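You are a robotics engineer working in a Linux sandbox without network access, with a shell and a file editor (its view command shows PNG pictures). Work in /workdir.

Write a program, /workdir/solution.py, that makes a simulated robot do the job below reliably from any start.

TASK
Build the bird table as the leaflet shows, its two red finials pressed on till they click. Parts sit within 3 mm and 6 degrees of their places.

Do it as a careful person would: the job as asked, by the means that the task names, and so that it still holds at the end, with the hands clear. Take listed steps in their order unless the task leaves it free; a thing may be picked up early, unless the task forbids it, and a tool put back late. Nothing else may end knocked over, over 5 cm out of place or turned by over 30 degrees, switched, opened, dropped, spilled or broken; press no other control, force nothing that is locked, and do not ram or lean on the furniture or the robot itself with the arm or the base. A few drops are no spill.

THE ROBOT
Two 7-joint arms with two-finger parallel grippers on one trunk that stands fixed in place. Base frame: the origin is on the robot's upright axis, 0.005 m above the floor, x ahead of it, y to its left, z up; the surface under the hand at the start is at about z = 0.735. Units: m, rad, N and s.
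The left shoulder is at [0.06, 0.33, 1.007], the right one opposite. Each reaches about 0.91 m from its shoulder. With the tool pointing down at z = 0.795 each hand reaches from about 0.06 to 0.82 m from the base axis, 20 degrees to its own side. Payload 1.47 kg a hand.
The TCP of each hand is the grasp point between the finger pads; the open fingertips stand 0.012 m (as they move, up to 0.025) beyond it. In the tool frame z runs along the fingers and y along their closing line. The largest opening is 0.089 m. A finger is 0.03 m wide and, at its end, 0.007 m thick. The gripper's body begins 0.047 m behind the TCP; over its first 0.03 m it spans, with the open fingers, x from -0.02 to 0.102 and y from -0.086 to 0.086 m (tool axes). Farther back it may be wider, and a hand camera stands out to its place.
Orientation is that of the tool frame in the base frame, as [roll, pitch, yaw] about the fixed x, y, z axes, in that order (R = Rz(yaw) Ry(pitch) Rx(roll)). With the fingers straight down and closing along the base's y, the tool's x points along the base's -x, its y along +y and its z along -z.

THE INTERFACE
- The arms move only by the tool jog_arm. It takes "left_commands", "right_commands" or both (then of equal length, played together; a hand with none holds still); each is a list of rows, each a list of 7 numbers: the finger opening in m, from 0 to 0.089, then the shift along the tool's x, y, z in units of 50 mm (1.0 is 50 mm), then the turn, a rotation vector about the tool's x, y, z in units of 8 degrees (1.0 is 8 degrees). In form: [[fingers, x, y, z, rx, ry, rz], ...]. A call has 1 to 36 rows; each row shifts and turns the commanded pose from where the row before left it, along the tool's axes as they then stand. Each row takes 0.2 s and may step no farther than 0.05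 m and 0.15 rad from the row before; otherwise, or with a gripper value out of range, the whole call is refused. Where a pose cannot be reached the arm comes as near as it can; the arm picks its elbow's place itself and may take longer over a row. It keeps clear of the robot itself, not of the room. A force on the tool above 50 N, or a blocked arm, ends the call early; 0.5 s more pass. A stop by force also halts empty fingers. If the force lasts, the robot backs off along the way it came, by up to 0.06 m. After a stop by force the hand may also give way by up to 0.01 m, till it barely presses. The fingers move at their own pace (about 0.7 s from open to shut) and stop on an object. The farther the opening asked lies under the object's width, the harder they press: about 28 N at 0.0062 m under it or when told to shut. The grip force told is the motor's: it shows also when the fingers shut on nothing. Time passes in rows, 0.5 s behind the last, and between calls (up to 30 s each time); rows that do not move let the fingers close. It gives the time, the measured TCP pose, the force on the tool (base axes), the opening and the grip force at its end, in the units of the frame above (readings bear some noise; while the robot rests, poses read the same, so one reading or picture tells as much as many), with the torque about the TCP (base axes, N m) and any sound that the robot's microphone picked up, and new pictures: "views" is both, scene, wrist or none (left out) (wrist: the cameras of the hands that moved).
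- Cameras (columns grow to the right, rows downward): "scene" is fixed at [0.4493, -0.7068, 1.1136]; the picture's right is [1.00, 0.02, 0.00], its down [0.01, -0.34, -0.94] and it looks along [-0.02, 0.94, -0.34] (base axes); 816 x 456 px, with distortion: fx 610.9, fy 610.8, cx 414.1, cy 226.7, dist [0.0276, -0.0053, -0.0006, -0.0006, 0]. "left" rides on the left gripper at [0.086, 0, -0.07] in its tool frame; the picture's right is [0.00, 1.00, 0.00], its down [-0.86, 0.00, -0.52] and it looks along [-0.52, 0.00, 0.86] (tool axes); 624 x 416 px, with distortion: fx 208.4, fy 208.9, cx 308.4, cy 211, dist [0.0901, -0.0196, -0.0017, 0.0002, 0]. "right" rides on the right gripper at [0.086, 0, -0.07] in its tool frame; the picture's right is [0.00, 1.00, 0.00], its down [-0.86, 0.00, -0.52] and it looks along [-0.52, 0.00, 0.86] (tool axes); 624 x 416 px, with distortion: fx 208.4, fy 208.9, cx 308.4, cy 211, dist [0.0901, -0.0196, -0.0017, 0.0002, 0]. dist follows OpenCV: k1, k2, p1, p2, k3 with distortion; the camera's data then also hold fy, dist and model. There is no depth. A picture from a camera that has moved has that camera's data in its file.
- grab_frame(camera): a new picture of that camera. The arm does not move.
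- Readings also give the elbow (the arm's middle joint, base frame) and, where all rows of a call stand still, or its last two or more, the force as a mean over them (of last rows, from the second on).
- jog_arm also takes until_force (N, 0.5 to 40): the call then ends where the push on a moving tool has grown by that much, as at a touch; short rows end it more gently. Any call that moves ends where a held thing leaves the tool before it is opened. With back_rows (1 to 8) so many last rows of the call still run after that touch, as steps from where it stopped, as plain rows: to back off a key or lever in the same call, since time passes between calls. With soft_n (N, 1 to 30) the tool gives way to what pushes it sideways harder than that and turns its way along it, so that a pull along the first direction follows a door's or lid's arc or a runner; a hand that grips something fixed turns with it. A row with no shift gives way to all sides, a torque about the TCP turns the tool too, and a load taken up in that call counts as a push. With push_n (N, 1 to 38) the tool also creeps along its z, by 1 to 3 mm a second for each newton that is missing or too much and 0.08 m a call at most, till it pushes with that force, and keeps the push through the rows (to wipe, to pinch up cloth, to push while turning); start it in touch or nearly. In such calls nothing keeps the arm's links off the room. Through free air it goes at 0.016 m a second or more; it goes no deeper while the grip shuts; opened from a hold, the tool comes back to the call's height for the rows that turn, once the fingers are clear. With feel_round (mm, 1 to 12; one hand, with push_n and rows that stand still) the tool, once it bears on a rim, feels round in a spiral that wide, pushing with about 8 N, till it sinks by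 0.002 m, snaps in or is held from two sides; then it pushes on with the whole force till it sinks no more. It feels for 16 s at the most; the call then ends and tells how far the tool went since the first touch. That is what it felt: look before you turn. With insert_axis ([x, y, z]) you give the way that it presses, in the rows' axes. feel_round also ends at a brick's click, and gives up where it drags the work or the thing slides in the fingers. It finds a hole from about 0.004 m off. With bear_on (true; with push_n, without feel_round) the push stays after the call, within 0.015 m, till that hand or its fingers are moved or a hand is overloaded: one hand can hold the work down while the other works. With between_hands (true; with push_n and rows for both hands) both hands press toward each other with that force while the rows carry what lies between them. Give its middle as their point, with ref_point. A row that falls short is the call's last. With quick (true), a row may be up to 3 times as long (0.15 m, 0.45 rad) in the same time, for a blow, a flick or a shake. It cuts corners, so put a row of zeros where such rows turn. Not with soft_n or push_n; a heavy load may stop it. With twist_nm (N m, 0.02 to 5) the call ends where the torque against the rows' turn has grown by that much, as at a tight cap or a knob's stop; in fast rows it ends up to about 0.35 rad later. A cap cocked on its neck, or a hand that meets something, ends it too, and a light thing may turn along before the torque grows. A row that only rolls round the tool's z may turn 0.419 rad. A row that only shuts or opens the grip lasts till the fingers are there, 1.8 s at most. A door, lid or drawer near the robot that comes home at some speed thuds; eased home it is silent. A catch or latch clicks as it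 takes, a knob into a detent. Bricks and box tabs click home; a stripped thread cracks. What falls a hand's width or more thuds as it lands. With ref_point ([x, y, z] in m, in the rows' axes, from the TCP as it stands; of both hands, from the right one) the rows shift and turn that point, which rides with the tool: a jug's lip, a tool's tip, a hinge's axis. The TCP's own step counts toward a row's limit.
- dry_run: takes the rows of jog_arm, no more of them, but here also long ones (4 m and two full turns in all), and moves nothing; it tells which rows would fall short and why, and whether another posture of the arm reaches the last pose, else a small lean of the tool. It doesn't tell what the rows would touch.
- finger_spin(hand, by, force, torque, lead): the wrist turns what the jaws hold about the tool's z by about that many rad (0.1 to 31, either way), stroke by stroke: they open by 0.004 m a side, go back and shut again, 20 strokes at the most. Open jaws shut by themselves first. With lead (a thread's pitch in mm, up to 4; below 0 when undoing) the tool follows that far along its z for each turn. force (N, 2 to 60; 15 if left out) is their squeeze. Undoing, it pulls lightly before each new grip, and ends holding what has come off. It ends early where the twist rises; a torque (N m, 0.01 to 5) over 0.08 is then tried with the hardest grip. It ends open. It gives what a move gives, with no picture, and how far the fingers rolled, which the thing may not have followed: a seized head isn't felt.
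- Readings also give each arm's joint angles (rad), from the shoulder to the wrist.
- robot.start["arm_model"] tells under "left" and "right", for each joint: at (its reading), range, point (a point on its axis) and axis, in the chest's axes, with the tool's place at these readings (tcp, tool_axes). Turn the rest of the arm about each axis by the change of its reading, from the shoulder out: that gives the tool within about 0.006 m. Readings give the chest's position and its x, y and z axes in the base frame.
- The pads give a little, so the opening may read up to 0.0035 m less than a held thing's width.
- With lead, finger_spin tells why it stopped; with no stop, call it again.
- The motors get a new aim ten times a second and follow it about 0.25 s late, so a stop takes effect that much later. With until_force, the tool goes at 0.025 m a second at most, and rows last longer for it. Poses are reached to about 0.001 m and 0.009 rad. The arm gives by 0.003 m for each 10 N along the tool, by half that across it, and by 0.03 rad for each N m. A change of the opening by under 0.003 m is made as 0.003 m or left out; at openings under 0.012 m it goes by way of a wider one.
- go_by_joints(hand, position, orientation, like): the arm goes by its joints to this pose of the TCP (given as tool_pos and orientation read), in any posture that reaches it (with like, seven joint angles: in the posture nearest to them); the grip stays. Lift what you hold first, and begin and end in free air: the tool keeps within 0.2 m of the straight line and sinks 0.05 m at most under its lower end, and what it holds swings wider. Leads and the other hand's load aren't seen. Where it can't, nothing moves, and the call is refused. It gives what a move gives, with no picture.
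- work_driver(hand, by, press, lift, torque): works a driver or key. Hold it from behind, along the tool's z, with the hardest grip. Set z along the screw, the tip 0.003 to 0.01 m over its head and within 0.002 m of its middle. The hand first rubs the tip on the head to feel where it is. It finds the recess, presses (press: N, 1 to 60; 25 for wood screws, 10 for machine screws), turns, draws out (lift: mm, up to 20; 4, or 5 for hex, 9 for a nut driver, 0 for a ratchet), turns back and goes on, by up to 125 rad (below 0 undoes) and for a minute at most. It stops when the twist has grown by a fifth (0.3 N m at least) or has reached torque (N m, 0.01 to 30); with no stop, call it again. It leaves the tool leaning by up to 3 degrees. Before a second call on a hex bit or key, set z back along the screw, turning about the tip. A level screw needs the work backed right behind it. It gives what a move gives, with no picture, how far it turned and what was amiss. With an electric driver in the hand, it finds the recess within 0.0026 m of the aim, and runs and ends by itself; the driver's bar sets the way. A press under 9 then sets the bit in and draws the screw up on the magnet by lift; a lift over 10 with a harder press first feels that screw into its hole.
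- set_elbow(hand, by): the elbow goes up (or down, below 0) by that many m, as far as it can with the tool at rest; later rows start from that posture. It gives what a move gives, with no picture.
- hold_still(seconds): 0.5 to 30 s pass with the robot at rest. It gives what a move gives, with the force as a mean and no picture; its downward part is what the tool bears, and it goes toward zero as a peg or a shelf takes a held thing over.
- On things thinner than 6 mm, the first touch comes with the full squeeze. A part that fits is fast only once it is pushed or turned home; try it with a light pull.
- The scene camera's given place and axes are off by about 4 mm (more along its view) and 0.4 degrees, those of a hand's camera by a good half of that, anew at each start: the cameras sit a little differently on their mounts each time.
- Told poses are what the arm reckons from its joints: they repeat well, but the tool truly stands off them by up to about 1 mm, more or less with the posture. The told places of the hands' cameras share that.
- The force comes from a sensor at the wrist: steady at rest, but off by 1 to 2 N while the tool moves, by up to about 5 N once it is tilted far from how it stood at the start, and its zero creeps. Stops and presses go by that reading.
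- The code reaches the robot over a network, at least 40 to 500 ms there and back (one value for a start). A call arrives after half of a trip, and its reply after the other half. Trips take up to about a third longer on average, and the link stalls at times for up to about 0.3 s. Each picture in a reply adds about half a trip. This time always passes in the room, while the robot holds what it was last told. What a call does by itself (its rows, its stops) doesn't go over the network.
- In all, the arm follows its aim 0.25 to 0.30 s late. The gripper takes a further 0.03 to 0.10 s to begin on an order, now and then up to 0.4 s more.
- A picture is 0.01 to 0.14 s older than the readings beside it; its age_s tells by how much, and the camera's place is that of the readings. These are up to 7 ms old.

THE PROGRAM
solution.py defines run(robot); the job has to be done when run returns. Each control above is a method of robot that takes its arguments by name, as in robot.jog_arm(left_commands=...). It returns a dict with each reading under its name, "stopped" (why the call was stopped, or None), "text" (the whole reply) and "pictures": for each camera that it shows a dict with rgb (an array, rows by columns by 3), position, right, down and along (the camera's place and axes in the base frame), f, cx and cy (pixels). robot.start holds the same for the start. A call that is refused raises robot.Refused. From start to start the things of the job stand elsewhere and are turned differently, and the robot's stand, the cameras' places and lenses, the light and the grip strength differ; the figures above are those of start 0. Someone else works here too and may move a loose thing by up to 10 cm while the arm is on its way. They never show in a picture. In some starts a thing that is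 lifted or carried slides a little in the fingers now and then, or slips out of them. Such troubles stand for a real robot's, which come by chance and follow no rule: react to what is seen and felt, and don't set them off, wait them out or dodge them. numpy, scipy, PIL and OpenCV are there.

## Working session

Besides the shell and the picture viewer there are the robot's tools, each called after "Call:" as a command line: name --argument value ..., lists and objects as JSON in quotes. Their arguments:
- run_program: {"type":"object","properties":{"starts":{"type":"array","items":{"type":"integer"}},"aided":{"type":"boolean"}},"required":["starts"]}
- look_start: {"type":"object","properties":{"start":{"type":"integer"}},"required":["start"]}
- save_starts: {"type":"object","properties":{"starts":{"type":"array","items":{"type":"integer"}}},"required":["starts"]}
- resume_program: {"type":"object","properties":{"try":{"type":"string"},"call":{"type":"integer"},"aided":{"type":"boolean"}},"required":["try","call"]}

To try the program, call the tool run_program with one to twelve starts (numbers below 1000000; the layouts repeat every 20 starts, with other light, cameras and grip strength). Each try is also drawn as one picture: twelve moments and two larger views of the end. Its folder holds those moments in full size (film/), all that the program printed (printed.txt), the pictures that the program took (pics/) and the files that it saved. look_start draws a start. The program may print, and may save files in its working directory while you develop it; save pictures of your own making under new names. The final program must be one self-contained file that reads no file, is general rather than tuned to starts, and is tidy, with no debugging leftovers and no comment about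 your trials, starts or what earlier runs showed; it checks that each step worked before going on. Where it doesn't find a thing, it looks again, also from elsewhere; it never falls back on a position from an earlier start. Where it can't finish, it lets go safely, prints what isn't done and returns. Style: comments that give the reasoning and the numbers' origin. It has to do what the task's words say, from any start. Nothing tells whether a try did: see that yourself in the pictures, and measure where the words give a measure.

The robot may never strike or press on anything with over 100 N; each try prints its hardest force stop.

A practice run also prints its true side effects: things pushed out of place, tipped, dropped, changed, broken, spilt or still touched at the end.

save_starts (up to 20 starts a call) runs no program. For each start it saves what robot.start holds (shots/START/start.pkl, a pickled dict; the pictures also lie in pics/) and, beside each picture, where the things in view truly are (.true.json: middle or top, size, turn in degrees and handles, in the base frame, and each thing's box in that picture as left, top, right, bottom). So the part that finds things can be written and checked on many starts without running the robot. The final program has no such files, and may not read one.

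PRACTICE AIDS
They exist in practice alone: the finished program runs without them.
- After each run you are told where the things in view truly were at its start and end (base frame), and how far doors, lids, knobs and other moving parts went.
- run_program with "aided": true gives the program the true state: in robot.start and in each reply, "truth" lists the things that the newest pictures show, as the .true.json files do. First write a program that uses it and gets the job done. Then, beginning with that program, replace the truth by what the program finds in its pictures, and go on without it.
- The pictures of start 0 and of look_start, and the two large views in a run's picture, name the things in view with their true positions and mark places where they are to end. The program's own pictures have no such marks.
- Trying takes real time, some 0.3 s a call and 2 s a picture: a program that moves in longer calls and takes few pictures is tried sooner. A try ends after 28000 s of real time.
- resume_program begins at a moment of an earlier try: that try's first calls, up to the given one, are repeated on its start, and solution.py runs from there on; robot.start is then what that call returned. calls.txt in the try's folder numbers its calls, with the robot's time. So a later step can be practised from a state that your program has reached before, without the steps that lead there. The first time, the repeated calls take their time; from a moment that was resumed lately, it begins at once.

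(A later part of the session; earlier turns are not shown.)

```bash
cd /workdir && cat dev/src/10_geometry.py dev/src/20_shape.py dev/src/25_kit.py
```

```text
import collections
import copy
import functools
import itertools

import cv2
import numpy as np
from scipy.spatial import ConvexHull
from scipy.spatial.transform import Rotation

MM = 1e-3
DEG = np.pi / 180
X, Y, Z = np.eye(3)


# ----------------------------------------------------------------------------
# Poses (4 x 4 matrices)
# ----------------------------------------------------------------------------

def pose(rotation=np.eye(3), position=(0, 0, 0)):
    T = np.eye(4)
    T[:3, :3], T[:3, 3] = rotation, position
    return T


def shift(vector):
    return pose(position=vector)


def turn(vector):
    return pose(cv2.Rodrigues(np.array(vector, float))[0])


def turn_onto(a, b):
    """The shortest turn that takes the direction a to b."""
    axis = np.cross(a, b) + 1e-9 * np.cross(a, (0.1, 1, 0))  # opposites need some axis too
    return turn(axis / np.linalg.norm(axis) * np.arccos(np.clip(a @ b, -1, 1)))


def turn_about(point, vector):
    return shift(point) @ turn(vector) @ shift(np.negative(point))


def inverse(T):
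    return pose(T[:3, :3].T, -T[:3, :3].T @ T[:3, 3])


def moved(T, points):
    return points @ T[:3, :3].T + T[:3, 3]


def nudged(T, step):
    """T after a step (shift, rotation vector) along its own axes."""
    return T @ shift(step[:3]) @ turn(step[3:])


def step_between(A, B):
    """The step along A's axes that leads to B."""
    D = inverse(A) @ B
    return np.r_[D[:3, 3], Rotation.from_matrix(D[:3, :3]).as_rotvec()]


def stations(A, B, count):
    """The poses that cut the straight way from A to B into count steps."""
    way = step_between(A, B)
    return [nudged(A, way * i / count) for i in range(count + 1)]


def norm(vectors):
    return np.linalg.norm(vectors, axis=-1)


def unit(vectors):
    return vectors / (norm(vectors)[..., None] + 1e-12)


def spread(shift_mm, turn_deg):
    """Six standard deviations of a pose; either argument is one value or three."""
    return np.r_[np.ones(3) * shift_mm * MM, np.ones(3) * turn_deg * DEG]


def pointing_down(position, yaw, pitch=0.0):
    """A tool pose with the fingers down, whose camera looks out along yaw.

    A positive pitch swings the fingers back, so the camera looks more steeply down.
    """
    return shift(position) @ turn(Z * yaw) @ turn(Y * (np.pi + pitch))


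# ----------------------------------------------------------------------------
# Shapes
# ----------------------------------------------------------------------------

CREASE, OUTLINE, MOUTH = range(3)  # kinds of edge; a mouth is the rim of a hole or groove
SIDES = 10                         # round solids count as prisms of this many sides


class Shape:
    """A rigid thing, described in mm and kept in m.

    edges   points on sharp edges, for the cameras to find
    limbs   points on the axes of round pieces, whose outline depends on the viewpoint
    solids  convex pieces (as planes), which hide things and take up room
    skin    points on the surface, for keeping clear of it
    """

    def __init__(self, name, colour, flips=(), is_round=False):
        self.name, self.colour = name, colour
        self.flips = flips              # axes about which half a turn leaves it the same
        self.is_round = is_round        # any turn about z leaves it the same
        self.edges = np.zeros((0, 13))  # point, tangent, both faces' normals, is a mouth
        self.limbs = np.zeros((0, 8))   # point, axis, radius, slope of the radius
        self.knobs = []                 # centres and radii of balls
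        self.solids = np.zeros((0, SIDES + 2, 4))
        self.bounds = np.zeros((0, 4))  # a sphere round each solid
        self.skin = np.zeros((0, 3))
        self.corners = np.zeros((0, 3))
        self.bulk = np.zeros((0, 3))    # points well inside the solids

    def _edge(self, points, tangents, first, second, mouth):
        columns = np.broadcast_arrays(points * MM, tangents, first, second)
        rows = np.c_[np.hstack(columns), np.full(len(points), mouth)]
        self.edges = np.vstack([self.edges, rows])

    def _line(self, a, b, first, second, mouth=False):
        # The count grows with the root of the length, so short ends have their say too.
        count = int(1.3 * np.sqrt(norm(b - a)) - 0.5)
        along = (np.arange(count)[:, None] + 0.8) / (count + 0.6)
        self._edge(a + along * (b - a), unit(b - a), first, second, mouth)

    def _solid(self, corners):
        corners = corners * MM
        planes = ConvexHull(corners).equations
        alike = planes[:, :3] @ planes[:, :3].T > 0.9999
        planes = planes[np.unique(alike.argmax(1))]
        self.solids = np.vstack([self.solids, np.resize(planes, (1, SIDES + 2, 4))])
        self.corners = np.vstack([self.corners, corners])
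        middle = corners.mean(0)
        self.bounds = np.vstack([self.bounds, np.r_[middle, norm(corners - middle).max()]])
        inner = np.linspace(middle, corners[::len(corners) // 8 | 1], 4, False)
        self.bulk = np.vstack([self.bulk, inner.reshape(-1, 3)])

    @staticmethod
    def _between(a, b, pitch=4.0):
        return np.linspace(a, b, int(np.max(norm(b - a)) / pitch) + 2)

    @staticmethod
    def _spokes(frame, count):
        angles = np.arange(count)[:, None] * 2 * np.pi / count
        return np.cos(angles) * frame[:3, 0] + np.sin(angles) * frame[:3, 1]

    def prism(self, outline, depth, frame=pose(), pieces=None):
        """An anticlockwise outline in the frame's xy, drawn out evenly along its z.

        pieces lists the corners of its convex parts, where it has several.
        """
        flat = moved(frame, np.c_[outline, np.zeros(len(outline))])
        axis = frame[:3, 2]
        half = axis * depth / 2
        ahead = np.roll(flat, -1, 0)
        walls = unit(np.cross(ahead - flat, axis))
        for i, (a, b) in enumerate(zip(flat, ahead)):
            self._line(a + half, b + half, axis, walls[i])
            self._line(a - half, b - half, -axis, walls[i])
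            self._line(a - half, a + half, walls[i - 1], walls[i])
            wall = self._between(self._between(a, b) - half, self._between(a, b) + half, 6.0)
            self.skin = np.vstack([self.skin, wall.reshape(-1, 3) * MM])
        for piece in pieces or [range(len(flat))]:
            self._solid(np.vstack([flat[list(piece)] + half, flat[list(piece)] - half]))
        return self

    def block(self, length, width, height, at=(0, 0, 0)):
        """A box whose underside's middle is at `at`."""
        outline = np.array([(-1, -1), (1, -1), (1, 1), (-1, 1)]) * (length / 2, width / 2)
        return self.prism(outline, height, shift(at + Z * height / 2))

    def turned(self, profile, rims, frame=pose()):
        """A round piece from (radius, height) pairs going up; rims are its sharp corners."""
        profile = np.array(profile, float)
        origin, axis = frame[:3, 3], frame[:3, 2]
        runs = unit(np.diff(profile, axis=0))
        normals = np.vstack([(0, -1), runs[:, ::-1] * (1, -1), (0, 1)])
        for i in rims:
            radius, height = profile[i]
            spokes = self._spokes(frame, 2 * int(2.6 * np.sqrt(radius) + 0.5))
            below, above = (spokes * n[0] + axis * n[1] for n in normals[i:i + 2])
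            self._edge(origin + axis * height + spokes * radius, np.cross(axis, spokes),
                       above, below, False)
        for (r0, h0), (r1, h1) in zip(profile, profile[1:]):
            spokes = self._spokes(frame, 4 * int(r0 / 2 + 2))
            wall = self._between(spokes * r0 + axis * h0, spokes * r1 + axis * h1)
            self.skin = np.vstack([self.skin, (origin + wall.reshape(-1, 3)) * MM])
            count = int((h1 - h0) / 3 + 0.3)
            for t in (np.arange(count) + 0.5) / max(count, 1):
                point, radius = origin + axis * (h0 + t * (h1 - h0)), r0 + t * (r1 - r0)
                limb = np.r_[point * MM, axis, radius * MM, (r1 - r0) / (h1 - h0)]
                self.limbs = np.vstack([self.limbs, limb])
            if count:
                spokes = self._spokes(frame, SIDES)
                self._solid(origin + np.vstack([spokes * r0 + axis * h0, spokes * r1 + axis * h1]))
        return self

    def knob(self, at, radius):
        """A ball. Its outline is always a circle, so its cones need no limbs."""
        angles, limbs = np.array([35, 72, 108, 140, 170]) * DEG, self.limbs
        self.turned(radius * np.c_[np.sin(angles), -np.cos(angles)], [], shift(at))
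        self.limbs = limbs
        self.knobs.append((np.multiply(at, MM), radius * MM))
        return self

    def hole(self, at, diameter, facing=Z):
        spokes = self._spokes(pose(), 2 * int(2.6 * np.sqrt(diameter / 2) + 0.5))
        self._edge(at + spokes * diameter / 2, np.cross(Z, spokes), facing, -spokes, True)
        return self

    def groove(self, at, length, width):
        ends = at + np.array([(-1, -1, 0), (1, -1, 0), (1, 1, 0), (-1, 1, 0)]) * (length, width, 0) / 2
        for a, b in zip(ends, np.roll(ends, -1, 0)):
            self._line(a, b, Z, unit(np.cross(Z, b - a)), True)
        return self

    def centre(self):
        return (self.skin.min(0) + self.skin.max(0)) / 2

    def radius(self):
        return norm(self.skin - self.centre).max()

    def twins(self):
        """The moves that bring the shape back onto itself."""
        if self.is_round:
            return [turn(Z * angle * DEG) for angle in range(0, 360, 15)]
        return [pose()] + [turn_about(self.centre, axis * np.pi) for axis in self.flips]

    def rests(self):
        """The ways it can lie on a flat top, as turns: upright first, then the lowest ones."""
        planes = ConvexHull(self.skin).equations
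        depths = planes[:, :3] @ self.centre + planes[:, 3]
        feet = self.centre - depths[:, None] * planes[:, :3]
        stable = (feet @ planes[:, :3].T + planes[:, 3]).max(1) < 0.01 * MM
        rests = [pose()]
        for up in -planes[stable, :3][np.argsort(-depths[stable])]:
            if not any(self.same_way_up(up, rest[2, :3]) for rest in rests):
                rests.append(turn_onto(up, Z))
        return rests

    def same_way_up(self, one, other):
        if self.is_round:
            return abs(one[2] - other[2]) < 0.15
        return any(one @ twin[:3, :3] @ other > 0.98 for twin in self.twins)

    def apart(self, A, B):
        """How far the shape's ends move from pose A to the nearest pose that looks like B."""
        ends = self.centre + self.radius * np.array([Z, -Z] if self.is_round else [X, -X, Z / 4])
        twins = self.twins[:1] if self.is_round else self.twins
        return min(norm(moved(A, ends) - moved(B @ twin, ends)).max() for twin in twins)

    def yaw_period(self, up):
        if self.is_round and abs(up[2]) > 0.9:
            return 0.0
        return np.pi if any(abs(axis @ up) > 0.9 for axis in self.flips) else 2 * np.pi

    def seen_from_above(self, up, count=72):
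        """Points, directions and radii (0 for sharp ones) of edges that any high view shows."""
        points, tangents, first, second = (self.edges[:, i:i + 3] for i in (0, 3, 6, 9))
        shown = (first @ up > 0.3) | ((second @ up > 0.3) & (self.edges[:, 12] == 0))
        shown &= ~self.hides(up * 10, points, -0.25 * MM)
        rows = np.vstack([np.c_[points, tangents, np.zeros(len(points))][shown],
                          self.limbs[:, :7], self.limbs[:, :7] * (1, 1, 1, 1, 1, 1, -1)])
        for centre, radius in self.knobs:
            ways = self._spokes(turn_onto(Z, up), 16)
            rows = np.vstack([rows, np.c_[np.tile(centre, (16, 1)), ways, np.full(16, radius)]])
        rows = rows[np.linspace(0, len(rows) - 1, min(count, len(rows))).astype(int)]
        return rows[:, :3], rows[:, 3:6], rows[:, 6]

    def contour(self, eye):
        """Edges that face the eye: points, tangents, directions off the material, kinds."""
        points, tangents, first, second = (self.edges[:, i:i + 3] for i in (0, 3, 6, 9))
        mouth = self.edges[:, 12] > 0
        sight = unit(eye - points)
        a, b = (sight * first).sum(1), (sight * second).sum(1)
        shown = np.where(mouth, a > 0.2, (a > 0) | (b > 0))
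        kinds = np.where(mouth, MOUTH, np.where((a > 0) & (b > 0), CREASE, OUTLINE))
        outward = np.where(mouth[:, None], second, first + second)
        found = [(points[shown], tangents[shown], outward[shown], kinds[shown])]

        # A cone's outline runs where its surface normal is square to the line of sight.
        centre, axis, radius, slope = np.split(self.limbs, [3, 6, 7], 1)
        along = ((eye - centre) * axis).sum(1, keepdims=True)
        across = eye - centre - along * axis
        cosine = (radius + slope * along) / (norm(across)[:, None] + 1e-9)
        shown = np.abs(cosine[:, 0]) < 0.9
        sine = np.sqrt(1 - np.minimum(cosine ** 2, 1))
        near = unit(across)
        side = np.cross(axis, near)
        for spoke in (cosine * near + sine * side, cosine * near - sine * side):
            found.append(((centre + radius * spoke)[shown], unit(axis + slope * spoke)[shown],
                          spoke[shown], np.full(shown.sum(), OUTLINE)))
        for centre, radius in self.knobs:
            sight = unit(eye - centre)
            spokes = self._spokes(turn_onto(Z, sight), 24)
            found.append((centre + radius * spokes, np.cross(sight, spokes), spokes,
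                          np.full(len(spokes), OUTLINE)))
        return [np.concatenate(column) for column in zip(*found)]

    def hides(self, eye, points, margin):
        """Which points lie behind the solids, grown by margin (all in the shape's frame)."""
        rays = points - eye
        to_bound = self.bounds[:, :3] - eye
        miss = norm(to_bound) ** 2 - np.maximum(unit(rays) @ to_bound.T, 0) ** 2
        ray, solid = np.nonzero(miss < (self.bounds[:, 3] + abs(margin)) ** 2)
        room = (margin - self.solids[..., 3] - self.solids[..., :3] @ eye)[solid]
        speed = np.einsum("nkj,nj->nk", self.solids[solid, :, :3], rays[ray]) + 1e-12
        enter = np.where(speed < 0, room / speed, 0).max(1)
        leave = np.where(speed > 0, room / speed, 1).min(1)
        hit = (enter > 0) & (enter < np.minimum(leave, 1))  # a camera looks out of its own case
        return np.bincount(ray[hit], minlength=len(points)) > 0


class Body:
    """A thing at a place. A held one has its hand, and T is then given in the tool's frame."""

    def __init__(self, shape, T, hand=None):
        self.shape, self.T, self.hand = shape, T, hand

    @property
    def centre(self):
        return moved(self.T, self.shape.centre)

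    @property
    def corners(self):
        return moved(self.T, self.shape.corners)

    def distance(self, points, solids=slice(None)):
        """How far each point lies outside the solids, at least (below 0: inside)."""
        planes = self.shape.solids[solids].reshape(-1, 4) @ inverse(self.T)
        heights = planes[:, :3] @ points.T + planes[:, 3:]
        return heights.reshape(-1, SIDES + 2, len(points)).max(1).min(0)

    def gap_to(self, other, enough):
        """The room between two bodies, or enough if there is more."""
        if norm(self.centre - other.centre) > self.shape.radius + other.shape.radius + enough:
            return enough
        mine, theirs = self.shape.bounds, other.shape.bounds
        spans = norm(moved(self.T, mine[:, None, :3]) - moved(other.T, theirs[:, :3]))
        close = spans < mine[:, 3:] + theirs[:, 3] + enough
        if not close.any():
            return enough
        return min(enough, other.distance(self.corners, close.any(0)).min(),
                   self.distance(moved(other.T, other.shape.skin), close.any(1)).min())

    def overlaps(self, other):
        """Whether much of one body lies inside the other; a tenon in its hole does not count."""
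        return norm(self.centre - other.centre) < self.shape.radius + other.shape.radius and any(
            np.mean(a.distance(moved(b.T, b.shape.bulk)) < 0) > 0.27
            for a, b in ((self, other), (other, self)))

    def seen_at(self, view):
        return view.tools[self.hand] @ self.T if self.hand else self.T


# ----------------------------------------------------------------------------
# The kit. Sizes are in mm, measured on the parts in close pictures.
# A part's origin is the middle of the face it stands on when built, x along its length.
# ----------------------------------------------------------------------------

UPRIGHT = turn(X * 90 * DEG)   # for outlines drawn in x and z
HALF_TURN = turn(Z * 180 * DEG)
ROOF_PITCH = 28 * DEG
TRAY_HEIGHT = 11.1 * MM
CATCH = 3 * MM                 # a finial stands so high on its catch till it is pressed


def add_dowel(shape, height, frame):
    shape.turned([(3.45, 0), (3.45, height - 1.2), (2.5, height)], [2], frame)


def floor_shape():
    shape = Shape("floor", "wood").block(200, 150, 18)
    for side in (-1, 1):
        shape.hole((80 * side, 55, 18), 10).hole((80 * side, -55, 18), 10)
        shape.groove((0, 64 * side, 18), 124.4, 8.3).groove((89 * side, 0, 18), 8.3, 74.4)
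    return shape.hole((-30, 0, 18), 49.7).hole((38, 0, 18), 7.8)


def gable_shape():
    outline = [(-70, 0), (70, 0), (70, 9.7), (7.3, 43), (7.3, 27.7),
               (-7.3, 27.7), (-7.3, 43), (-70, 9.7)]
    shape = Shape("gable", "wood", [Z])
    shape.prism(outline, 18, UPRIGHT, [(0, 1, 2, 4, 5, 7), (2, 3, 4), (5, 6, 7)])
    for side in (-1, 1):
        add_dowel(shape, 15, shift((49.6 * side, 0, 20.6)) @ turn(Y * side * ROOF_PITCH))
        shape.hole((55 * side, 0, 0), 10.6, -Z)
    return shape


def ridge_shape():
    right = [(70.5, 0), (70.5, 6.1), (89.5, 6.1), (89.5, 0), (104, 0), (104, 30)]
    outline = right + [(-x, z) for x, z in right[::-1]]
    shape = Shape("ridge beam", "wood", [Z])
    shape.prism(outline, 14, UPRIGHT, [(0, 1, 10, 11), (2, 3, 4, 5), (6, 7, 8, 9), (2, 5, 6, 9)])
    for side in (-1, 1):
        add_dowel(shape, 23, shift((60 * side, 0, 30)))
    return shape


def drilled_board(name, colour, size, hole_x, diameter, flips=(X, Y, Z)):
    shape = Shape(name, colour, flips).block(*size)
    for x in (-hole_x, hole_x):
        shape.hole((x, 0, size[2]), diameter).hole((x, 0, 0), diameter, -Z)
    return shape


def panel_shape():
    shape = drilled_board("roof panel", "green", (216, 92, 8), 80, 8.1, flips=())
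    for x in (-56, 0, 56):
        shape.block(13.6, 73.4, 11.8, (x, -9, 8))  # the battens run out at the eaves, -y
    return shape


def post_shape():
    lower = [(10, 0), (10, 15.5), (7.8, 19.5), (9.7, 23), (7.5, 28), (9.5, 41)]
    upper = [(radius, 90 - height) for radius, height in lower[::-1]]
    profile = [(3.8, -14), (5, -12.5), (5, 0)] + lower + upper + [(5, 90), (5, 114.5), (3.8, 116)]
    return Shape("post", "wood", is_round=True).turned(profile, [0, 1, 3, 14, 17])


def small_parts_tray():
    shape = Shape("tray of small parts", "grey").block(329.6, 299.6, 11.1)
    shape.block(27.5, 27.5, 14, (40, -120, 11.1))  # the peg's stand
    for x, y, gap, length in [(-143, 72, 7.5, 74), (-100, 72, 7.5, 74), (-143, -65, 7.5, 44),
                              (-100, -65, 7.5, 44), (143, 36, 10.5, 104)]:
        for side in (-1, 1):
            shape.block(4, length, 5, (x + side * gap, y, 11.1))  # rails beside thin parts
    return shape


def roof_tray():
    shape = Shape("tray of roof parts", "grey").block(329.6, 299.6, 11.1)
    shape.block(240, 30, 15, (-15, -126, 11.1))  # the posts' rack
    return shape.block(48, 8, 6, (112, -46, 11.1)).block(48, 8, 6, (112, 114, 11.1))


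def leaflet_shape():
    leaning = turn(X * 60 * DEG)
    return Shape("leaflet", "grey").prism([(-210, 0), (210, 0), (210, 305), (-210, 305)], 3, leaning)


FLOOR = floor_shape()
LONG_SLAT = Shape("long slat", "wood", [X, Y, Z]).block(123.6, 7.9, 29.9)
SHORT_SLAT = Shape("short slat", "wood", [X, Y, Z]).block(73.6, 7.9, 29.9)
DISH = Shape("seed dish", "blue", is_round=True).turned(
    [(23, 0), (23.8, 7.5), (26.85, 25.1), (26, 26.1)], [0, 2])
PEG = Shape("apple peg", "wood", is_round=True).turned(
    [(2.6, -13), (3.7, -10), (3.7, 0), (7.95, 0.8), (7.95, 15.7), (5.2, 20.3), (4.9, 45.5),
     (1.9, 58)], [0, 3, 4, 7])
POST = post_shape()
BEAM = drilled_board("wall plate", "wood", (192, 18, 16), 80, 10.4)
GABLE = gable_shape()
RIDGE = ridge_shape()
PANEL = panel_shape()
CAP = drilled_board("ridge cap", "white", (215.6, 36, 12), 60, 8.1)
FINIAL = Shape("finial", "red", is_round=True).turned(
    [(8.8, 0.4), (8.8, 12.9), (5.2, 15)], [0, 1]).knob((0, 0, 23.2), 8.35)
BARE_TRAY = Shape("tray", "grey", [Z]).block(329.6, 299.6, 11.1)
TRAYS = [small_parts_tray(), roof_tray()]
LEAFLET = leaflet_shape()


def holds_along(spots, y, z, axis, width):
    """Holds at spots along a bar, and at their mirror images. Off the middle it pivots sooner."""
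    return [((x, y, z), axis, width, abs(x) / 30) for x in sorted({*spots, *np.negative(spots)})]


# Where a part may be held: a point that the pads cover, the line along which they close,
# the width there, and a cost. The holds along z are for parts that lie on their side.
HOLDS = {
    LONG_SLAT: holds_along((0, 45), 0, 24, Y, 7.9) + holds_along((0, 45), 2, 15, Z, 29.9),
    SHORT_SLAT: holds_along((0, 25), 0, 24, Y, 7.9) + holds_along((0, 25), 2, 15, Z, 29.9),
    BEAM: holds_along((0, 45, 80), 0, 10.5, Y, 18) + holds_along((0, 45, 80), 3, 8, Z, 16),
    GABLE: (holds_along((0,), 0, 22, Y, 18) + holds_along((40,), 0, 14, Y, 18)
            + holds_along((0,), 4, 21.5, Z, 43) + holds_along((0,), 4, 21.5, -Z, 43)),
    RIDGE: (holds_along((0, 40, 90), 0, 22, Y, 14)
            + holds_along((0, 35), 3, 15, Z, 30) + holds_along((0, 35), 3, 15, -Z, 30)),
    PANEL: holds_along((0, 56), 0, 15.3, X, 13.6) + holds_along((0, 56), 0, 15.3, -X, 13.6),
    CAP: holds_along((0, 40, 85), 0, 7.3, Y, 36) + holds_along((0, 45), 12, 6, Z, 12),
    DISH: [((0, 0, 23), Y, 53.6, 0), ((0, 0, 8), Y, 50.5, 9)],  # the second when upside down
    PEG: [((0, 0, 11), Y, 16, 0), ((0, 0, 38), Y, 9.9, 1)],
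    POST: [((0, 0, 80), Y, 20, 0), ((0, 0, 104), Y, 10, 2), ((0, 0, 10), Y, 20, 3)],
    FINIAL: [((0, 0, 7.5), Y, 17.8, 0), ((0, 0, 23.2), Y, 16.8, 2),
             ((0, 0, 16), Z, 31.3, 3), ((0, 0, 16), -Z, 31.3, 3)],
}
CANNOT_STAND = (PEG, POST)  # their tenons are too narrow a foot

# A place in the bird table: the part's pose in the floor's frame, how far it is let in
# along its own z, and the kind of part that takes it.
Place = collections.namedtuple("Place", "shape T depth mate")


def places(shape, at, depth, mate, turned=pose(), paired=True):
    """A place, with its like half a turn round the floor."""
    first = shift(np.multiply(at, MM)) @ turned
    return [Place(shape, T, depth * MM, mate) for T in [first, HALF_TURN @ first][:1 + paired]]


CROSSWISE = turn(Z * 90 * DEG)
STEPS = [  # in the leaflet's order
    places(SHORT_SLAT, (89, 0, 10), 8, FLOOR, CROSSWISE),
    places(LONG_SLAT, (0, 64, 10), 8, FLOOR),
    places(PEG, (38, 0, 18), 13, FLOOR, paired=False),
    places(DISH, (-30, 0, 12), 6, FLOOR, paired=False),
    places(POST, (80, 55, 18), 14, FLOOR) + places(POST, (80, -55, 18), 14, FLOOR),
    places(BEAM, (0, 55, 108), 26, POST),
    places(GABLE, (80, 0, 124), 10, POST, CROSSWISE),
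    places(RIDGE, (0, 0, 145.8), 21, GABLE, paired=False),
    places(PANEL, (0, -49.6, 144.6), 15, GABLE, turn(X * ROOF_PITCH)),
    places(CAP, (0, 0, 175.8), 23, RIDGE, paired=False),
    places(FINIAL, (60, 0, 187.8), 11, RIDGE),
]
PLACES = [place for step in STEPS for place in step]


# ----------------------------------------------------------------------------
# The gripper
# ----------------------------------------------------------------------------

WIDE_OPEN = 0.089


def fingertip(opening):
    """How far the fingertips stand beyond the TCP: each finger swings on a 55 mm link."""
    return 0.0255 - 0.055 + np.sqrt(0.055 ** 2 - (opening / 2 - 0.009) ** 2)


@functools.lru_cache(maxsize=None)
def gripper_shape(opening_mm):
    shape = Shape("gripper", "black")
    pad, tip = opening_mm / 2, fingertip(opening_mm * MM) / MM
    for frame in (turn(Z * 90 * DEG) @ UPRIGHT, turn(Z * -90 * DEG) @ UPRIGHT):
        for outline, width in [([(0, -41), (7, -41), (7, 0), (0, 0)], 30),         # pad
                               ([(7, -41), (13, -41), (13, -8), (7, -8)], 15),     # its backing
                               ([(0, -60), (30, -78), (42, -72), (17, -36), (0, -36)], 28)]:
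            shape.prism(np.add(outline, (pad, tip)), width, frame)
    shape.prism([(-40, -150), (40, -150), (21, -47), (-21, -47)], 104, UPRIGHT)    # housing
    shape.prism([(-56, -115), (-28, -115), (-28, -74), (-56, -74)], 36, UPRIGHT)   # plug
    shape.turned([(125, -310), (125, -195), (50, -194), (50, -150)], [])           # wrist
    return shape.prism([(34, -125), (88, -98), (105, -79), (92, -62), (72, -72), (34, -110)],
                       32, UPRIGHT)                                                # camera
```

```bash
cd /workdir && cat dev/src/30_view.py dev/src/35_fit.py dev/src/40_search.py
```

```text
# ----------------------------------------------------------------------------
# Pictures, and fitting shapes to their edges
# ----------------------------------------------------------------------------

# Brightness and two colour differences; those count more, as grain and shadows leave them alone.
CHANNELS = np.array([[0.33, 0.34, 0.33], [0.6, 0.0, -0.6], [-0.35, 0.7, -0.35]], np.float32)


def sample(image, pixels, interpolation=cv2.INTER_LINEAR):
    """The image's values at an (n, m, 2) array of pixels."""
    runs = np.array_split(pixels.astype(np.float32), pixels.shape[1] // 30000 + 1, 1)
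    return np.hstack([cv2.remap(image, run, None, interpolation, borderMode=cv2.BORDER_REPLICATE)
                      for run in runs])  # OpenCV takes under 32767 columns at a time


class View:
    """One picture, with the pose of its camera and of the hands at that moment."""

    def __init__(self, picture, mount, tools, grippers):
        self.rgb = np.asarray(picture["rgb"])
        self.focal = np.array([picture["f"], picture.get("fy", picture["f"])])
        self.middle = np.array([picture["cx"], picture["cy"]])
        self.lens = [float(k) for k in picture.get("dist", np.zeros(5))]
        axes = np.array([picture["right"], picture["down"], picture["along"]]).T
        self.told = pose(Rotation.from_matrix(axes).as_matrix(), picture["position"])
        self.mount = mount          # the camera's error on its mount, shared by its views
        self.slack = np.zeros(6)    # what the arm's own error adds in this posture
        self.tools, self.grippers = tools, grippers
        image = cv2.GaussianBlur(self.rgb.astype(np.float32) @ CHANNELS.T, (0, 0), 0.6)
        self.dx, self.dy = (np.rint(cv2.Scharr(image, -1, *order) / 2).astype(np.int16)
                            for order in ((1, 0), (0, 1)))  # in 1/16 grey level a pixel
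        # Most of a picture is plain surface, so the median gradient tells its grain.
        self.grain = float(np.median(norm(self.dx[::4, ::4]))) + 5

    @property
    def T(self):
        return nudged(self.told, self.mount + self.slack)

    def project(self, points):
        local = moved(inverse(self.T), points)
        depth = np.maximum(local[..., 2], 1e-3)
        x, y = local[..., 0] / depth, local[..., 1] / depth
        k1, k2, p1, p2, k3 = self.lens
        r2 = np.minimum(x * x + y * y, 3.5)  # the lens model folds back beyond the corners
        gain = 1 + r2 * (k1 + r2 * (k2 + r2 * k3)) + np.clip(2 * (p1 * y + p2 * x), -0.1, 0.1)
        return np.stack([x * gain + p2 * r2, y * gain + p1 * r2], -1) * self.focal + self.middle

    def rays(self, pixels):
        flat = cv2.undistortPoints(((pixels - self.middle) / self.focal)[None], np.eye(3),
                                   np.array(self.lens)).reshape(-1, 2)
        return unit(np.c_[flat, np.ones(len(flat))]) @ self.T[:3, :3].T

    def frames(self, pixels, border=4):
        rows, columns = self.rgb.shape[:2]
        u, v = pixels[..., 0], pixels[..., 1]
        return (u > border) & (v > border) & (u < columns - 1 - border) & (v < rows - 1 - border)

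    def hidden(self, points, bodies, margin):
        eye = self.T[:3, 3]
        behind = np.zeros(len(points), bool)
        rays = unit(points - eye)
        for body in bodies if len(points) else []:
            T = body.seen_at(self)
            towards = moved(T, body.shape.centre) - eye
            if towards @ towards - max((rays @ towards).max(), 0) ** 2 < body.shape.radius ** 2:
                back = inverse(T)
                behind |= body.shape.hides(moved(back, eye), moved(back, points), margin)
        return behind

    def range_for(self, shape):
        """Farther off, a slat is under 3 px wide, or a large thing under 100 px across."""
        return self.focal[0] * max(2.6 * MM, shape.radius / 50)

    def shows(self, points, shape):
        shown = self.frames(self.project(points))
        shown &= norm(points - self.told[:3, 3]) < self.range_for(shape)
        shown[shown] = ~self.hidden(points[shown], self.grippers, 0.8 * MM)
        return shown

    def without(self, bodies, cover=()):
        """A copy with the edges of known bodies rubbed out, so that nothing else borrows them."""
        kept = np.ones(self.rgb.shape[:2], np.uint8)
        for body in bodies:
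            trace = Trace(self, body, [*bodies, *cover], 0)
            if len(trace):
                # Along an edge the points lie up to 11 mm apart.
                stroke = trace.normals[:, ::-1] * (1, -1) * norm(trace.gain)[:, None] * 5 * MM
                ends = np.stack([trace.pixels - stroke, trace.pixels + stroke], 1)
                cv2.polylines(kept, np.rint(ends).astype(np.int32), False, 0, 2)
        plain = copy.copy(self)
        plain.dx, plain.dy = self.dx * kept[..., None], self.dy * kept[..., None]
        return plain


class Trace:
    """A body's visible edges in one view, and the picture's edges found across them."""

    def __init__(self, view, body, others, reach):
        self.view, self.body = view, body
        T = body.seen_at(view)
        eye = moved(inverse(T), view.T[:3, 3])
        local, tangents, outward, kinds = body.shape.contour(eye)
        points = moved(T, local)
        keep = ~body.shape.hides(eye, local, -0.25 * MM)
        self.possible = keep.sum()
        keep[keep] = view.shows(points[keep], body.shape)
        # Sight lines end 4 mm early, so that what a body stands on does not hide its foot.
        ends = points[keep] + 4 * MM * unit(view.told[:3, 3] - points[keep])
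        keep[keep] = ~view.hidden(ends, [other for other in others if other is not body], 0.8 * MM)
        points, tangents, outward = points[keep], tangents[keep], outward[keep]
        self.points, self.kinds, self.keep = points, kinds[keep], keep
        if not len(points):
            return
        probes = view.project(points[:, None] + np.vstack([np.zeros(3), np.eye(3) * 1e-4]))
        self.pixels = probes[:, 0]
        flow = (probes[:, 1:] - probes[:, :1]) / 1e-4
        normals = unit(np.einsum("nij,ni->nj", flow, tangents @ T[:3, :3].T))[:, ::-1] * (1, -1)
        gain = np.einsum("nij,nj->ni", flow, normals)
        sign = np.where((gain * (outward @ T[:3, :3].T)).sum(1) < 0, -1, 1)[:, None]
        self.normals = normals * sign  # in the picture, pointing off the material
        self.gain = gain * sign        # pixels along the normal for each m that the point moves
        self._measure(reach)

    def __len__(self):
        return len(self.points)

    def _measure(self, reach):
        steps = np.arange(-reach - 1, reach + 1.1, 1.0)
        line = self.pixels[:, None] + self.normals[:, None] * steps[:, None]
        nx, ny = self.normals[:, 0, None, None], self.normals[:, 1, None, None]
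        aside = self.normals[:, None, ::-1] * (0.7, -0.7)
        dx, dy = (sum(sample(image, line + s * aside, cv2.INTER_CUBIC) for s in (-1, 1)) / 2
                  for image in (self.view.dx, self.view.dy))
        across, along = dx * nx + dy * ny, dy * nx - dx * ny
        size = norm(across)
        before, here, after = size[:, :-2], size[:, 1:-1], size[:, 2:]
        peak = (here > before) & (here >= after)
        peak &= (self.kinds != MOUTH)[:, None] | (across[:, 1:-1, 0] < 0)  # holes are dark
        curve = np.minimum(before - 2 * here + after, -1e-6)
        self.offsets = steps[1:-1] + np.where(peak, 0.5 * (before - after) / curve, 0)
        energy = np.maximum(here ** 2 - 4 * norm(along)[:, 1:-1] ** 2, 0) * peak
        self.quality = energy / (energy + (3 * self.view.grain) ** 2)
        self.strength = np.sqrt(energy)

    def match(self, expected, tolerance):
        """For each point the likeliest edge near the expected offset: its miss and weight."""
        misses = self.offsets - np.reshape(expected, (-1, 1))
        nearness = np.exp(-0.5 * (misses / tolerance) ** 2)
        best = (self.quality * np.sqrt(self.strength) * nearness).argmax(1)
        rows = np.arange(len(self))
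        return misses[rows, best], (self.quality * nearness)[rows, best]

    def leverage(self, frame):
        """Pixels that each point moves for a step of the given frame, which carries it."""
        moment = np.cross(self.points - frame[:3, 3], self.gain)
        return np.hstack([self.gain @ frame[:3, :3], moment @ frame[:3, :3]])


class Freedom:
    """Bodies that may move as one in a fit, by sigma along the axes of frame."""

    def __init__(self, bodies, sigma, frame=None):
        self.bodies, self.sigma = bodies, sigma
        self.frame = shift(bodies[0].centre) if frame is None else frame
        self.step = np.zeros(6)
        self.origins = [inverse(self.frame) @ body.T for body in bodies]

    def apply(self):
        for body, origin in zip(self.bodies, self.origins):
            body.T = nudged(self.frame, self.step) @ origin


def resting(body):
    """The freedom of a thing at rest. Only long ones tilt, by lying on a rail or an edge."""
    tilt = 0.05 if body.shape.is_round and abs(body.T[2, 2]) > 0.999 else 2
    return Freedom([body], spread(5, (tilt, tilt, 2 + 0.3 / body.shape.radius)))


EDGE_NOISE = 0.6  # px; single points scatter by 0.25, but those along one edge err together


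def fit(views, freedoms, scenery, reach=6, calibrate=False):
    """Move bodies until their edges lie on the pictures' edges, from up to reach px away.

    With calibrate, the errors of the cameras' mounts and of the arms' poses are fitted too.
    """
    unknowns = {id(free.step): (free.step, free.sigma) for free in freedoms}
    for view in views if calibrate else []:
        unknowns[id(view.mount)] = (view.mount, spread(3, 0.3))
        unknowns[id(view.slack)] = (view.slack, spread(0.3, 0.05))
    columns = {key: np.arange(6) + 6 * i for i, key in enumerate(unknowns)}
    stiffness = np.concatenate([sigma for _, sigma in unknowns.values()]) ** -2.0
    tolerance = reach * 0.6
    while tolerance > 0.45:
        equations = []
        for view, free in itertools.product(views, freedoms):
            for body in free.bodies:
                trace = Trace(view, body, scenery, max(2, round(tolerance / 0.6)))
                if not len(trace):
                    continue
                frame = body.seen_at(view) @ inverse(body.T) @ nudged(free.frame, free.step)
                J, keys = trace.leverage(frame), [free.step]
                if calibrate:
                    camera = -trace.leverage(view.T)
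                    J = np.hstack([J, camera, camera * (body.hand is None)])
                    keys += [view.mount, view.slack]
                equations.append((trace, J, np.concatenate([columns[id(key)] for key in keys])))
        so_far = np.concatenate([value for value, _ in unknowns.values()])
        change = np.zeros(len(so_far))
        for _ in range(3):
            H, g = np.diag(stiffness), -stiffness * so_far
            for trace, J, index in equations:
                expected = J @ change[index]
                miss, weight = trace.match(expected, max(tolerance, 0.7))
                weighted = J.T * weight / EDGE_NOISE ** 2
                H[np.ix_(index, index)] += weighted @ J
                g[index] += weighted @ (miss + expected)
            change = np.linalg.solve(H, g)
            tolerance *= 0.8
        for key, (value, _) in unknowns.items():
            value += change[columns[key]]
        for free in freedoms:
            free.apply()


def has_colour(rgb, colour):
    """Generous tests, as the light, the cameras and the paint all vary."""
    r, g, b = np.moveaxis(rgb + 4.0, -1, 0)
    return {"red": r > 1.55 * g,
            "blue": b > 1.12 * r,
            "green": (g > 1.04 * r) & (g > b),
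            "white": (r < 1.45 * b) & (g > 100),
            "wood": (r > 1.03 * b) & (r > 0.98 * g),
            "grey": r < 1.4 * b}[colour]


def support(views, bodies, scenery):
    """How well the pictures bear bodies out (0 to 1), and how many whole views of one they hold."""
    agreed = asked = shown = 0.0
    for view, body in itertools.product(views, bodies):
        trace = Trace(view, body, scenery, 2)
        if len(trace) < 6:
            continue
        weight = trace.match(0, 1.0)[1]
        inside = sample(view.rgb, (trace.pixels - 2 * trace.normals)[None])[0]
        weight *= np.where(has_colour(inside, body.shape.colour), 1, 0.3)
        # Two faces that meet in a crease are often lit alike, so a missing crease says little.
        counts = np.where(trace.kinds == CREASE, 0.3, 1)
        agreed += weight @ counts
        asked += counts.sum()
        shown += len(trace) / trace.possible
    return agreed / (asked + 2), shown


# ----------------------------------------------------------------------------
# Finding things anywhere on the table
# ----------------------------------------------------------------------------

class Edgels:
    """A view's edge pixels: each is a ray, and a plane through it in which the edge must lie."""

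    def __init__(self, view):
        edges = cv2.Canny(view.dx, view.dy, 1.5 * view.grain, 3 * view.grain, L2gradient=True)
        rows, columns = np.nonzero(edges)
        dx, dy = view.dx[rows, columns].astype(float), view.dy[rows, columns].astype(float)
        angle = 0.5 * np.arctan2(2 * (dx * dy).sum(1), (dx * dx - dy * dy).sum(1))
        across = np.c_[np.cos(angle), np.sin(angle)]
        pixels = np.c_[columns, rows].astype(float)
        energy = (dx * dx + dy * dy).sum(1)
        rays = view.rays(pixels)
        planes = unit(np.cross(rays, view.rays(pixels + across[:, ::-1] * (1, -1))))
        self.rays, self.planes = rays @ view.T[:3, :3], planes @ view.T[:3, :3]  # camera's axes
        self.quality = energy / (energy + (4 * view.grain) ** 2)
        self.quality[view.hidden(view.T[:3, 3] + 0.15 * rays, view.grippers, 1 * MM)] = 0
        self.sides = sample(view.rgb, np.array([pixels + 2 * across, pixels - 2 * across]))


class Sweep:
    """Scores every place and turn of a shape over a patch of the table.

    For one height and one direction, the edge pixels that could belong to such an edge are cast
    onto a map of the patch, from all views. A pose's score is then a sum of shifted maps.
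    """

    LAYER = TRAY_HEIGHT / 4
    FULL_MARK = 45  # for a clear edge in one view; those of five views fit into a byte
    MEMORY = 30e6   # bytes of maps kept

    def __init__(self, views, shape, low, high, pitch):
        self.views, self.shape, self.pitch = views, shape, pitch
        self.rim = int(shape.radius / pitch) + 2
        self.origin = np.array(low[:2]) - self.rim * pitch
        self.size = (np.subtract(high[:2], low[:2]) / pitch).astype(int) + 1
        self.maps, self.edgels = collections.OrderedDict(), []
        for view in views:
            edgels, back = Edgels(view), view.T[:3, :3].T
            tinted = has_colour(edgels.sides, shape.colour).any(0) & (edgels.quality > 0)
            self.edgels.append((view.T[:3, 3], view.range_for(shape), edgels.rays[tinted] @ back,
                                edgels.planes[tinted] @ back, edgels.quality[tinted]))

    def edge_map(self, key):
        if key not in self.maps:
            if len(self.maps) * np.prod(self.size + 2 * self.rim) > self.MEMORY:
                self.maps.popitem(last=False)
            height, direction, radius = key[0] * self.LAYER, unit(np.array(key[1:4])), key[4] * MM
            total = np.zeros(self.size + 2 * self.rim, np.uint8)
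            for eye, farthest, rays, planes, quality in self.edgels:
                chosen = np.abs(planes @ direction) < 0.25
                rays, planes = rays[chosen], planes[chosen]
                aside = rays @ np.cross(direction, np.eye(3))
                starts = eye + radius * unit(aside)  # from a round outline to its axis
                run = (height - starts[:, 2]) / np.minimum(rays[:, 2], -1e-3)
                cells = ((starts + rays * run[:, None])[:, :2] - self.origin) / self.pitch
                cells = np.rint(cells).astype(int)
                good = (np.abs(planes @ direction) < 0.28 * norm(aside)) & (run < farthest)
                good &= np.all((cells >= 0) & (cells < total.shape), 1)
                marks = np.zeros_like(total)
                marks[tuple(cells[good].T)] = quality[chosen][good] * self.FULL_MARK / 3
                total = cv2.add(total, marks + 2 * cv2.dilate(marks, None))
            self.maps[key] = total
        self.maps.move_to_end(key)
        return self.maps[key]

    def coverage(self, height):
        """How many of the views show each place."""
        axes = [(np.arange(0, n, 5) + self.rim + 2) * self.pitch for n in self.size]
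        grid = np.stack(np.meshgrid(*axes, [height], indexing="ij"), -1)[:, :, 0]
        points = grid.reshape(-1, 3) + np.r_[self.origin, 0]
        count = sum(view.shows(points, self.shape) for view in self.views).reshape(grid.shape[:2])
        width = self.rim // 5 * 2 + 1
        count = cv2.blur(count.astype(np.float32), (width, width))
        return cv2.resize(count, (int(self.size[1]), int(self.size[0])))

    def guesses(self, rest, level, count):
        """The best (score, pose) pairs for the shape lying on one face at one height."""
        shape = self.shape
        lying = rest @ shift(-shape.centre)
        lying[2, 3] += level - moved(lying, shape.skin)[:, 2].min()
        points, directions, radii = shape.seen_from_above(rest[2, :3])
        sweep = shape.yaw_period(rest[2, :3])
        yaws = np.linspace(0, sweep, int(sweep / min(2 * self.pitch / shape.radius, 0.2)) + 1, False)
        best = np.zeros(self.size, np.uint16)
        best_yaw = np.zeros(self.size)
        for yaw in yaws:
            T = turn(Z * yaw) @ lying
            places, ways = moved(T, points), directions @ T[:3, :3].T
            ways *= np.where(ways @ (1, 0.01, 0.001) < 0, -1, 1)[:, None]
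            keys = np.rint(np.c_[places[:, 2] / self.LAYER, ways * 4, radii / MM]).astype(int)
            cells = np.rint(places[:, :2] / self.pitch).astype(int) + self.rim
            score = np.zeros_like(best)
            for key, (i, j) in zip(keys.tolist(), cells.tolist()):
                score += self.edge_map(tuple(key))[i:i + len(best), j:j + best.shape[1]]
            best_yaw[score > best] = yaw
            best = np.maximum(best, score)
        seen = self.coverage(moved(lying, shape.centre)[2])
        score = best / (self.FULL_MARK * len(points) * (np.maximum(seen, 1) + 1.5))
        peaks = np.argwhere((score == cv2.dilate(score, np.ones((5, 5)))) & (score > 0))
        peaks = peaks[np.argsort(-score[tuple(peaks.T)])[:count]]
        return [(score[i, j], shift(np.r_[self.origin + (self.rim + np.r_[i, j]) * self.pitch, 0])
                 @ turn(Z * best_yaw[i, j]) @ lying) for i, j in peaks]


def search(views, shape, patch, rests, levels, scenery, follow=3):
    """Yields (support, body) for each thing of this shape in a patch, the clearest first.

    For each way of lying and each level, so many of the sweep's best guesses are fitted.
    """
    pitch = np.clip(shape.radius / 15, 1.5 * MM, 3.5 * MM)
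    sweep = Sweep(views, shape, *patch, pitch)
    lists = [sweep.guesses(rest, level, 300) for rest in rests for level in levels]
    scenery = list(scenery)
    while True:
        guesses = []
        for ranked in lists:
            chosen = []
            for score, T in ranked:
                if (len(chosen) < follow
                        and all(shape.apart(T, other) > 4 * pitch for _, other in chosen)
                        and not any(map(Body(shape, T).overlaps, scenery))):
                    chosen.append((score, T))
            guesses += chosen
        found = []
        for score, T in guesses:
            if score < 0.6 * max(score for score, _ in guesses):
                continue
            # Many things look much the same either way round, so both ways are tried.
            turned = turn_about(moved(T, shape.centre), Z * np.pi) @ T
            for start in [T] + [turned] * int(shape.apart(T, turned) > 4 * pitch):
                body = Body(shape, start)
                fit(views, [resting(body)], scenery, reach=5)
                agreement, shown = support(views, [body], scenery)
                if shown > 0.4 and not any(map(body.overlaps, scenery)):
                    found.append((agreement, body))
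        if not found:
            return
        best = max(found, key=lambda pair: pair[0])
        scenery.append(best[1])
        yield best


def patch_round(points, margin):
    points = np.reshape(points, (-1, 3))
    return points.min(0) - margin, points.max(0) + margin
```

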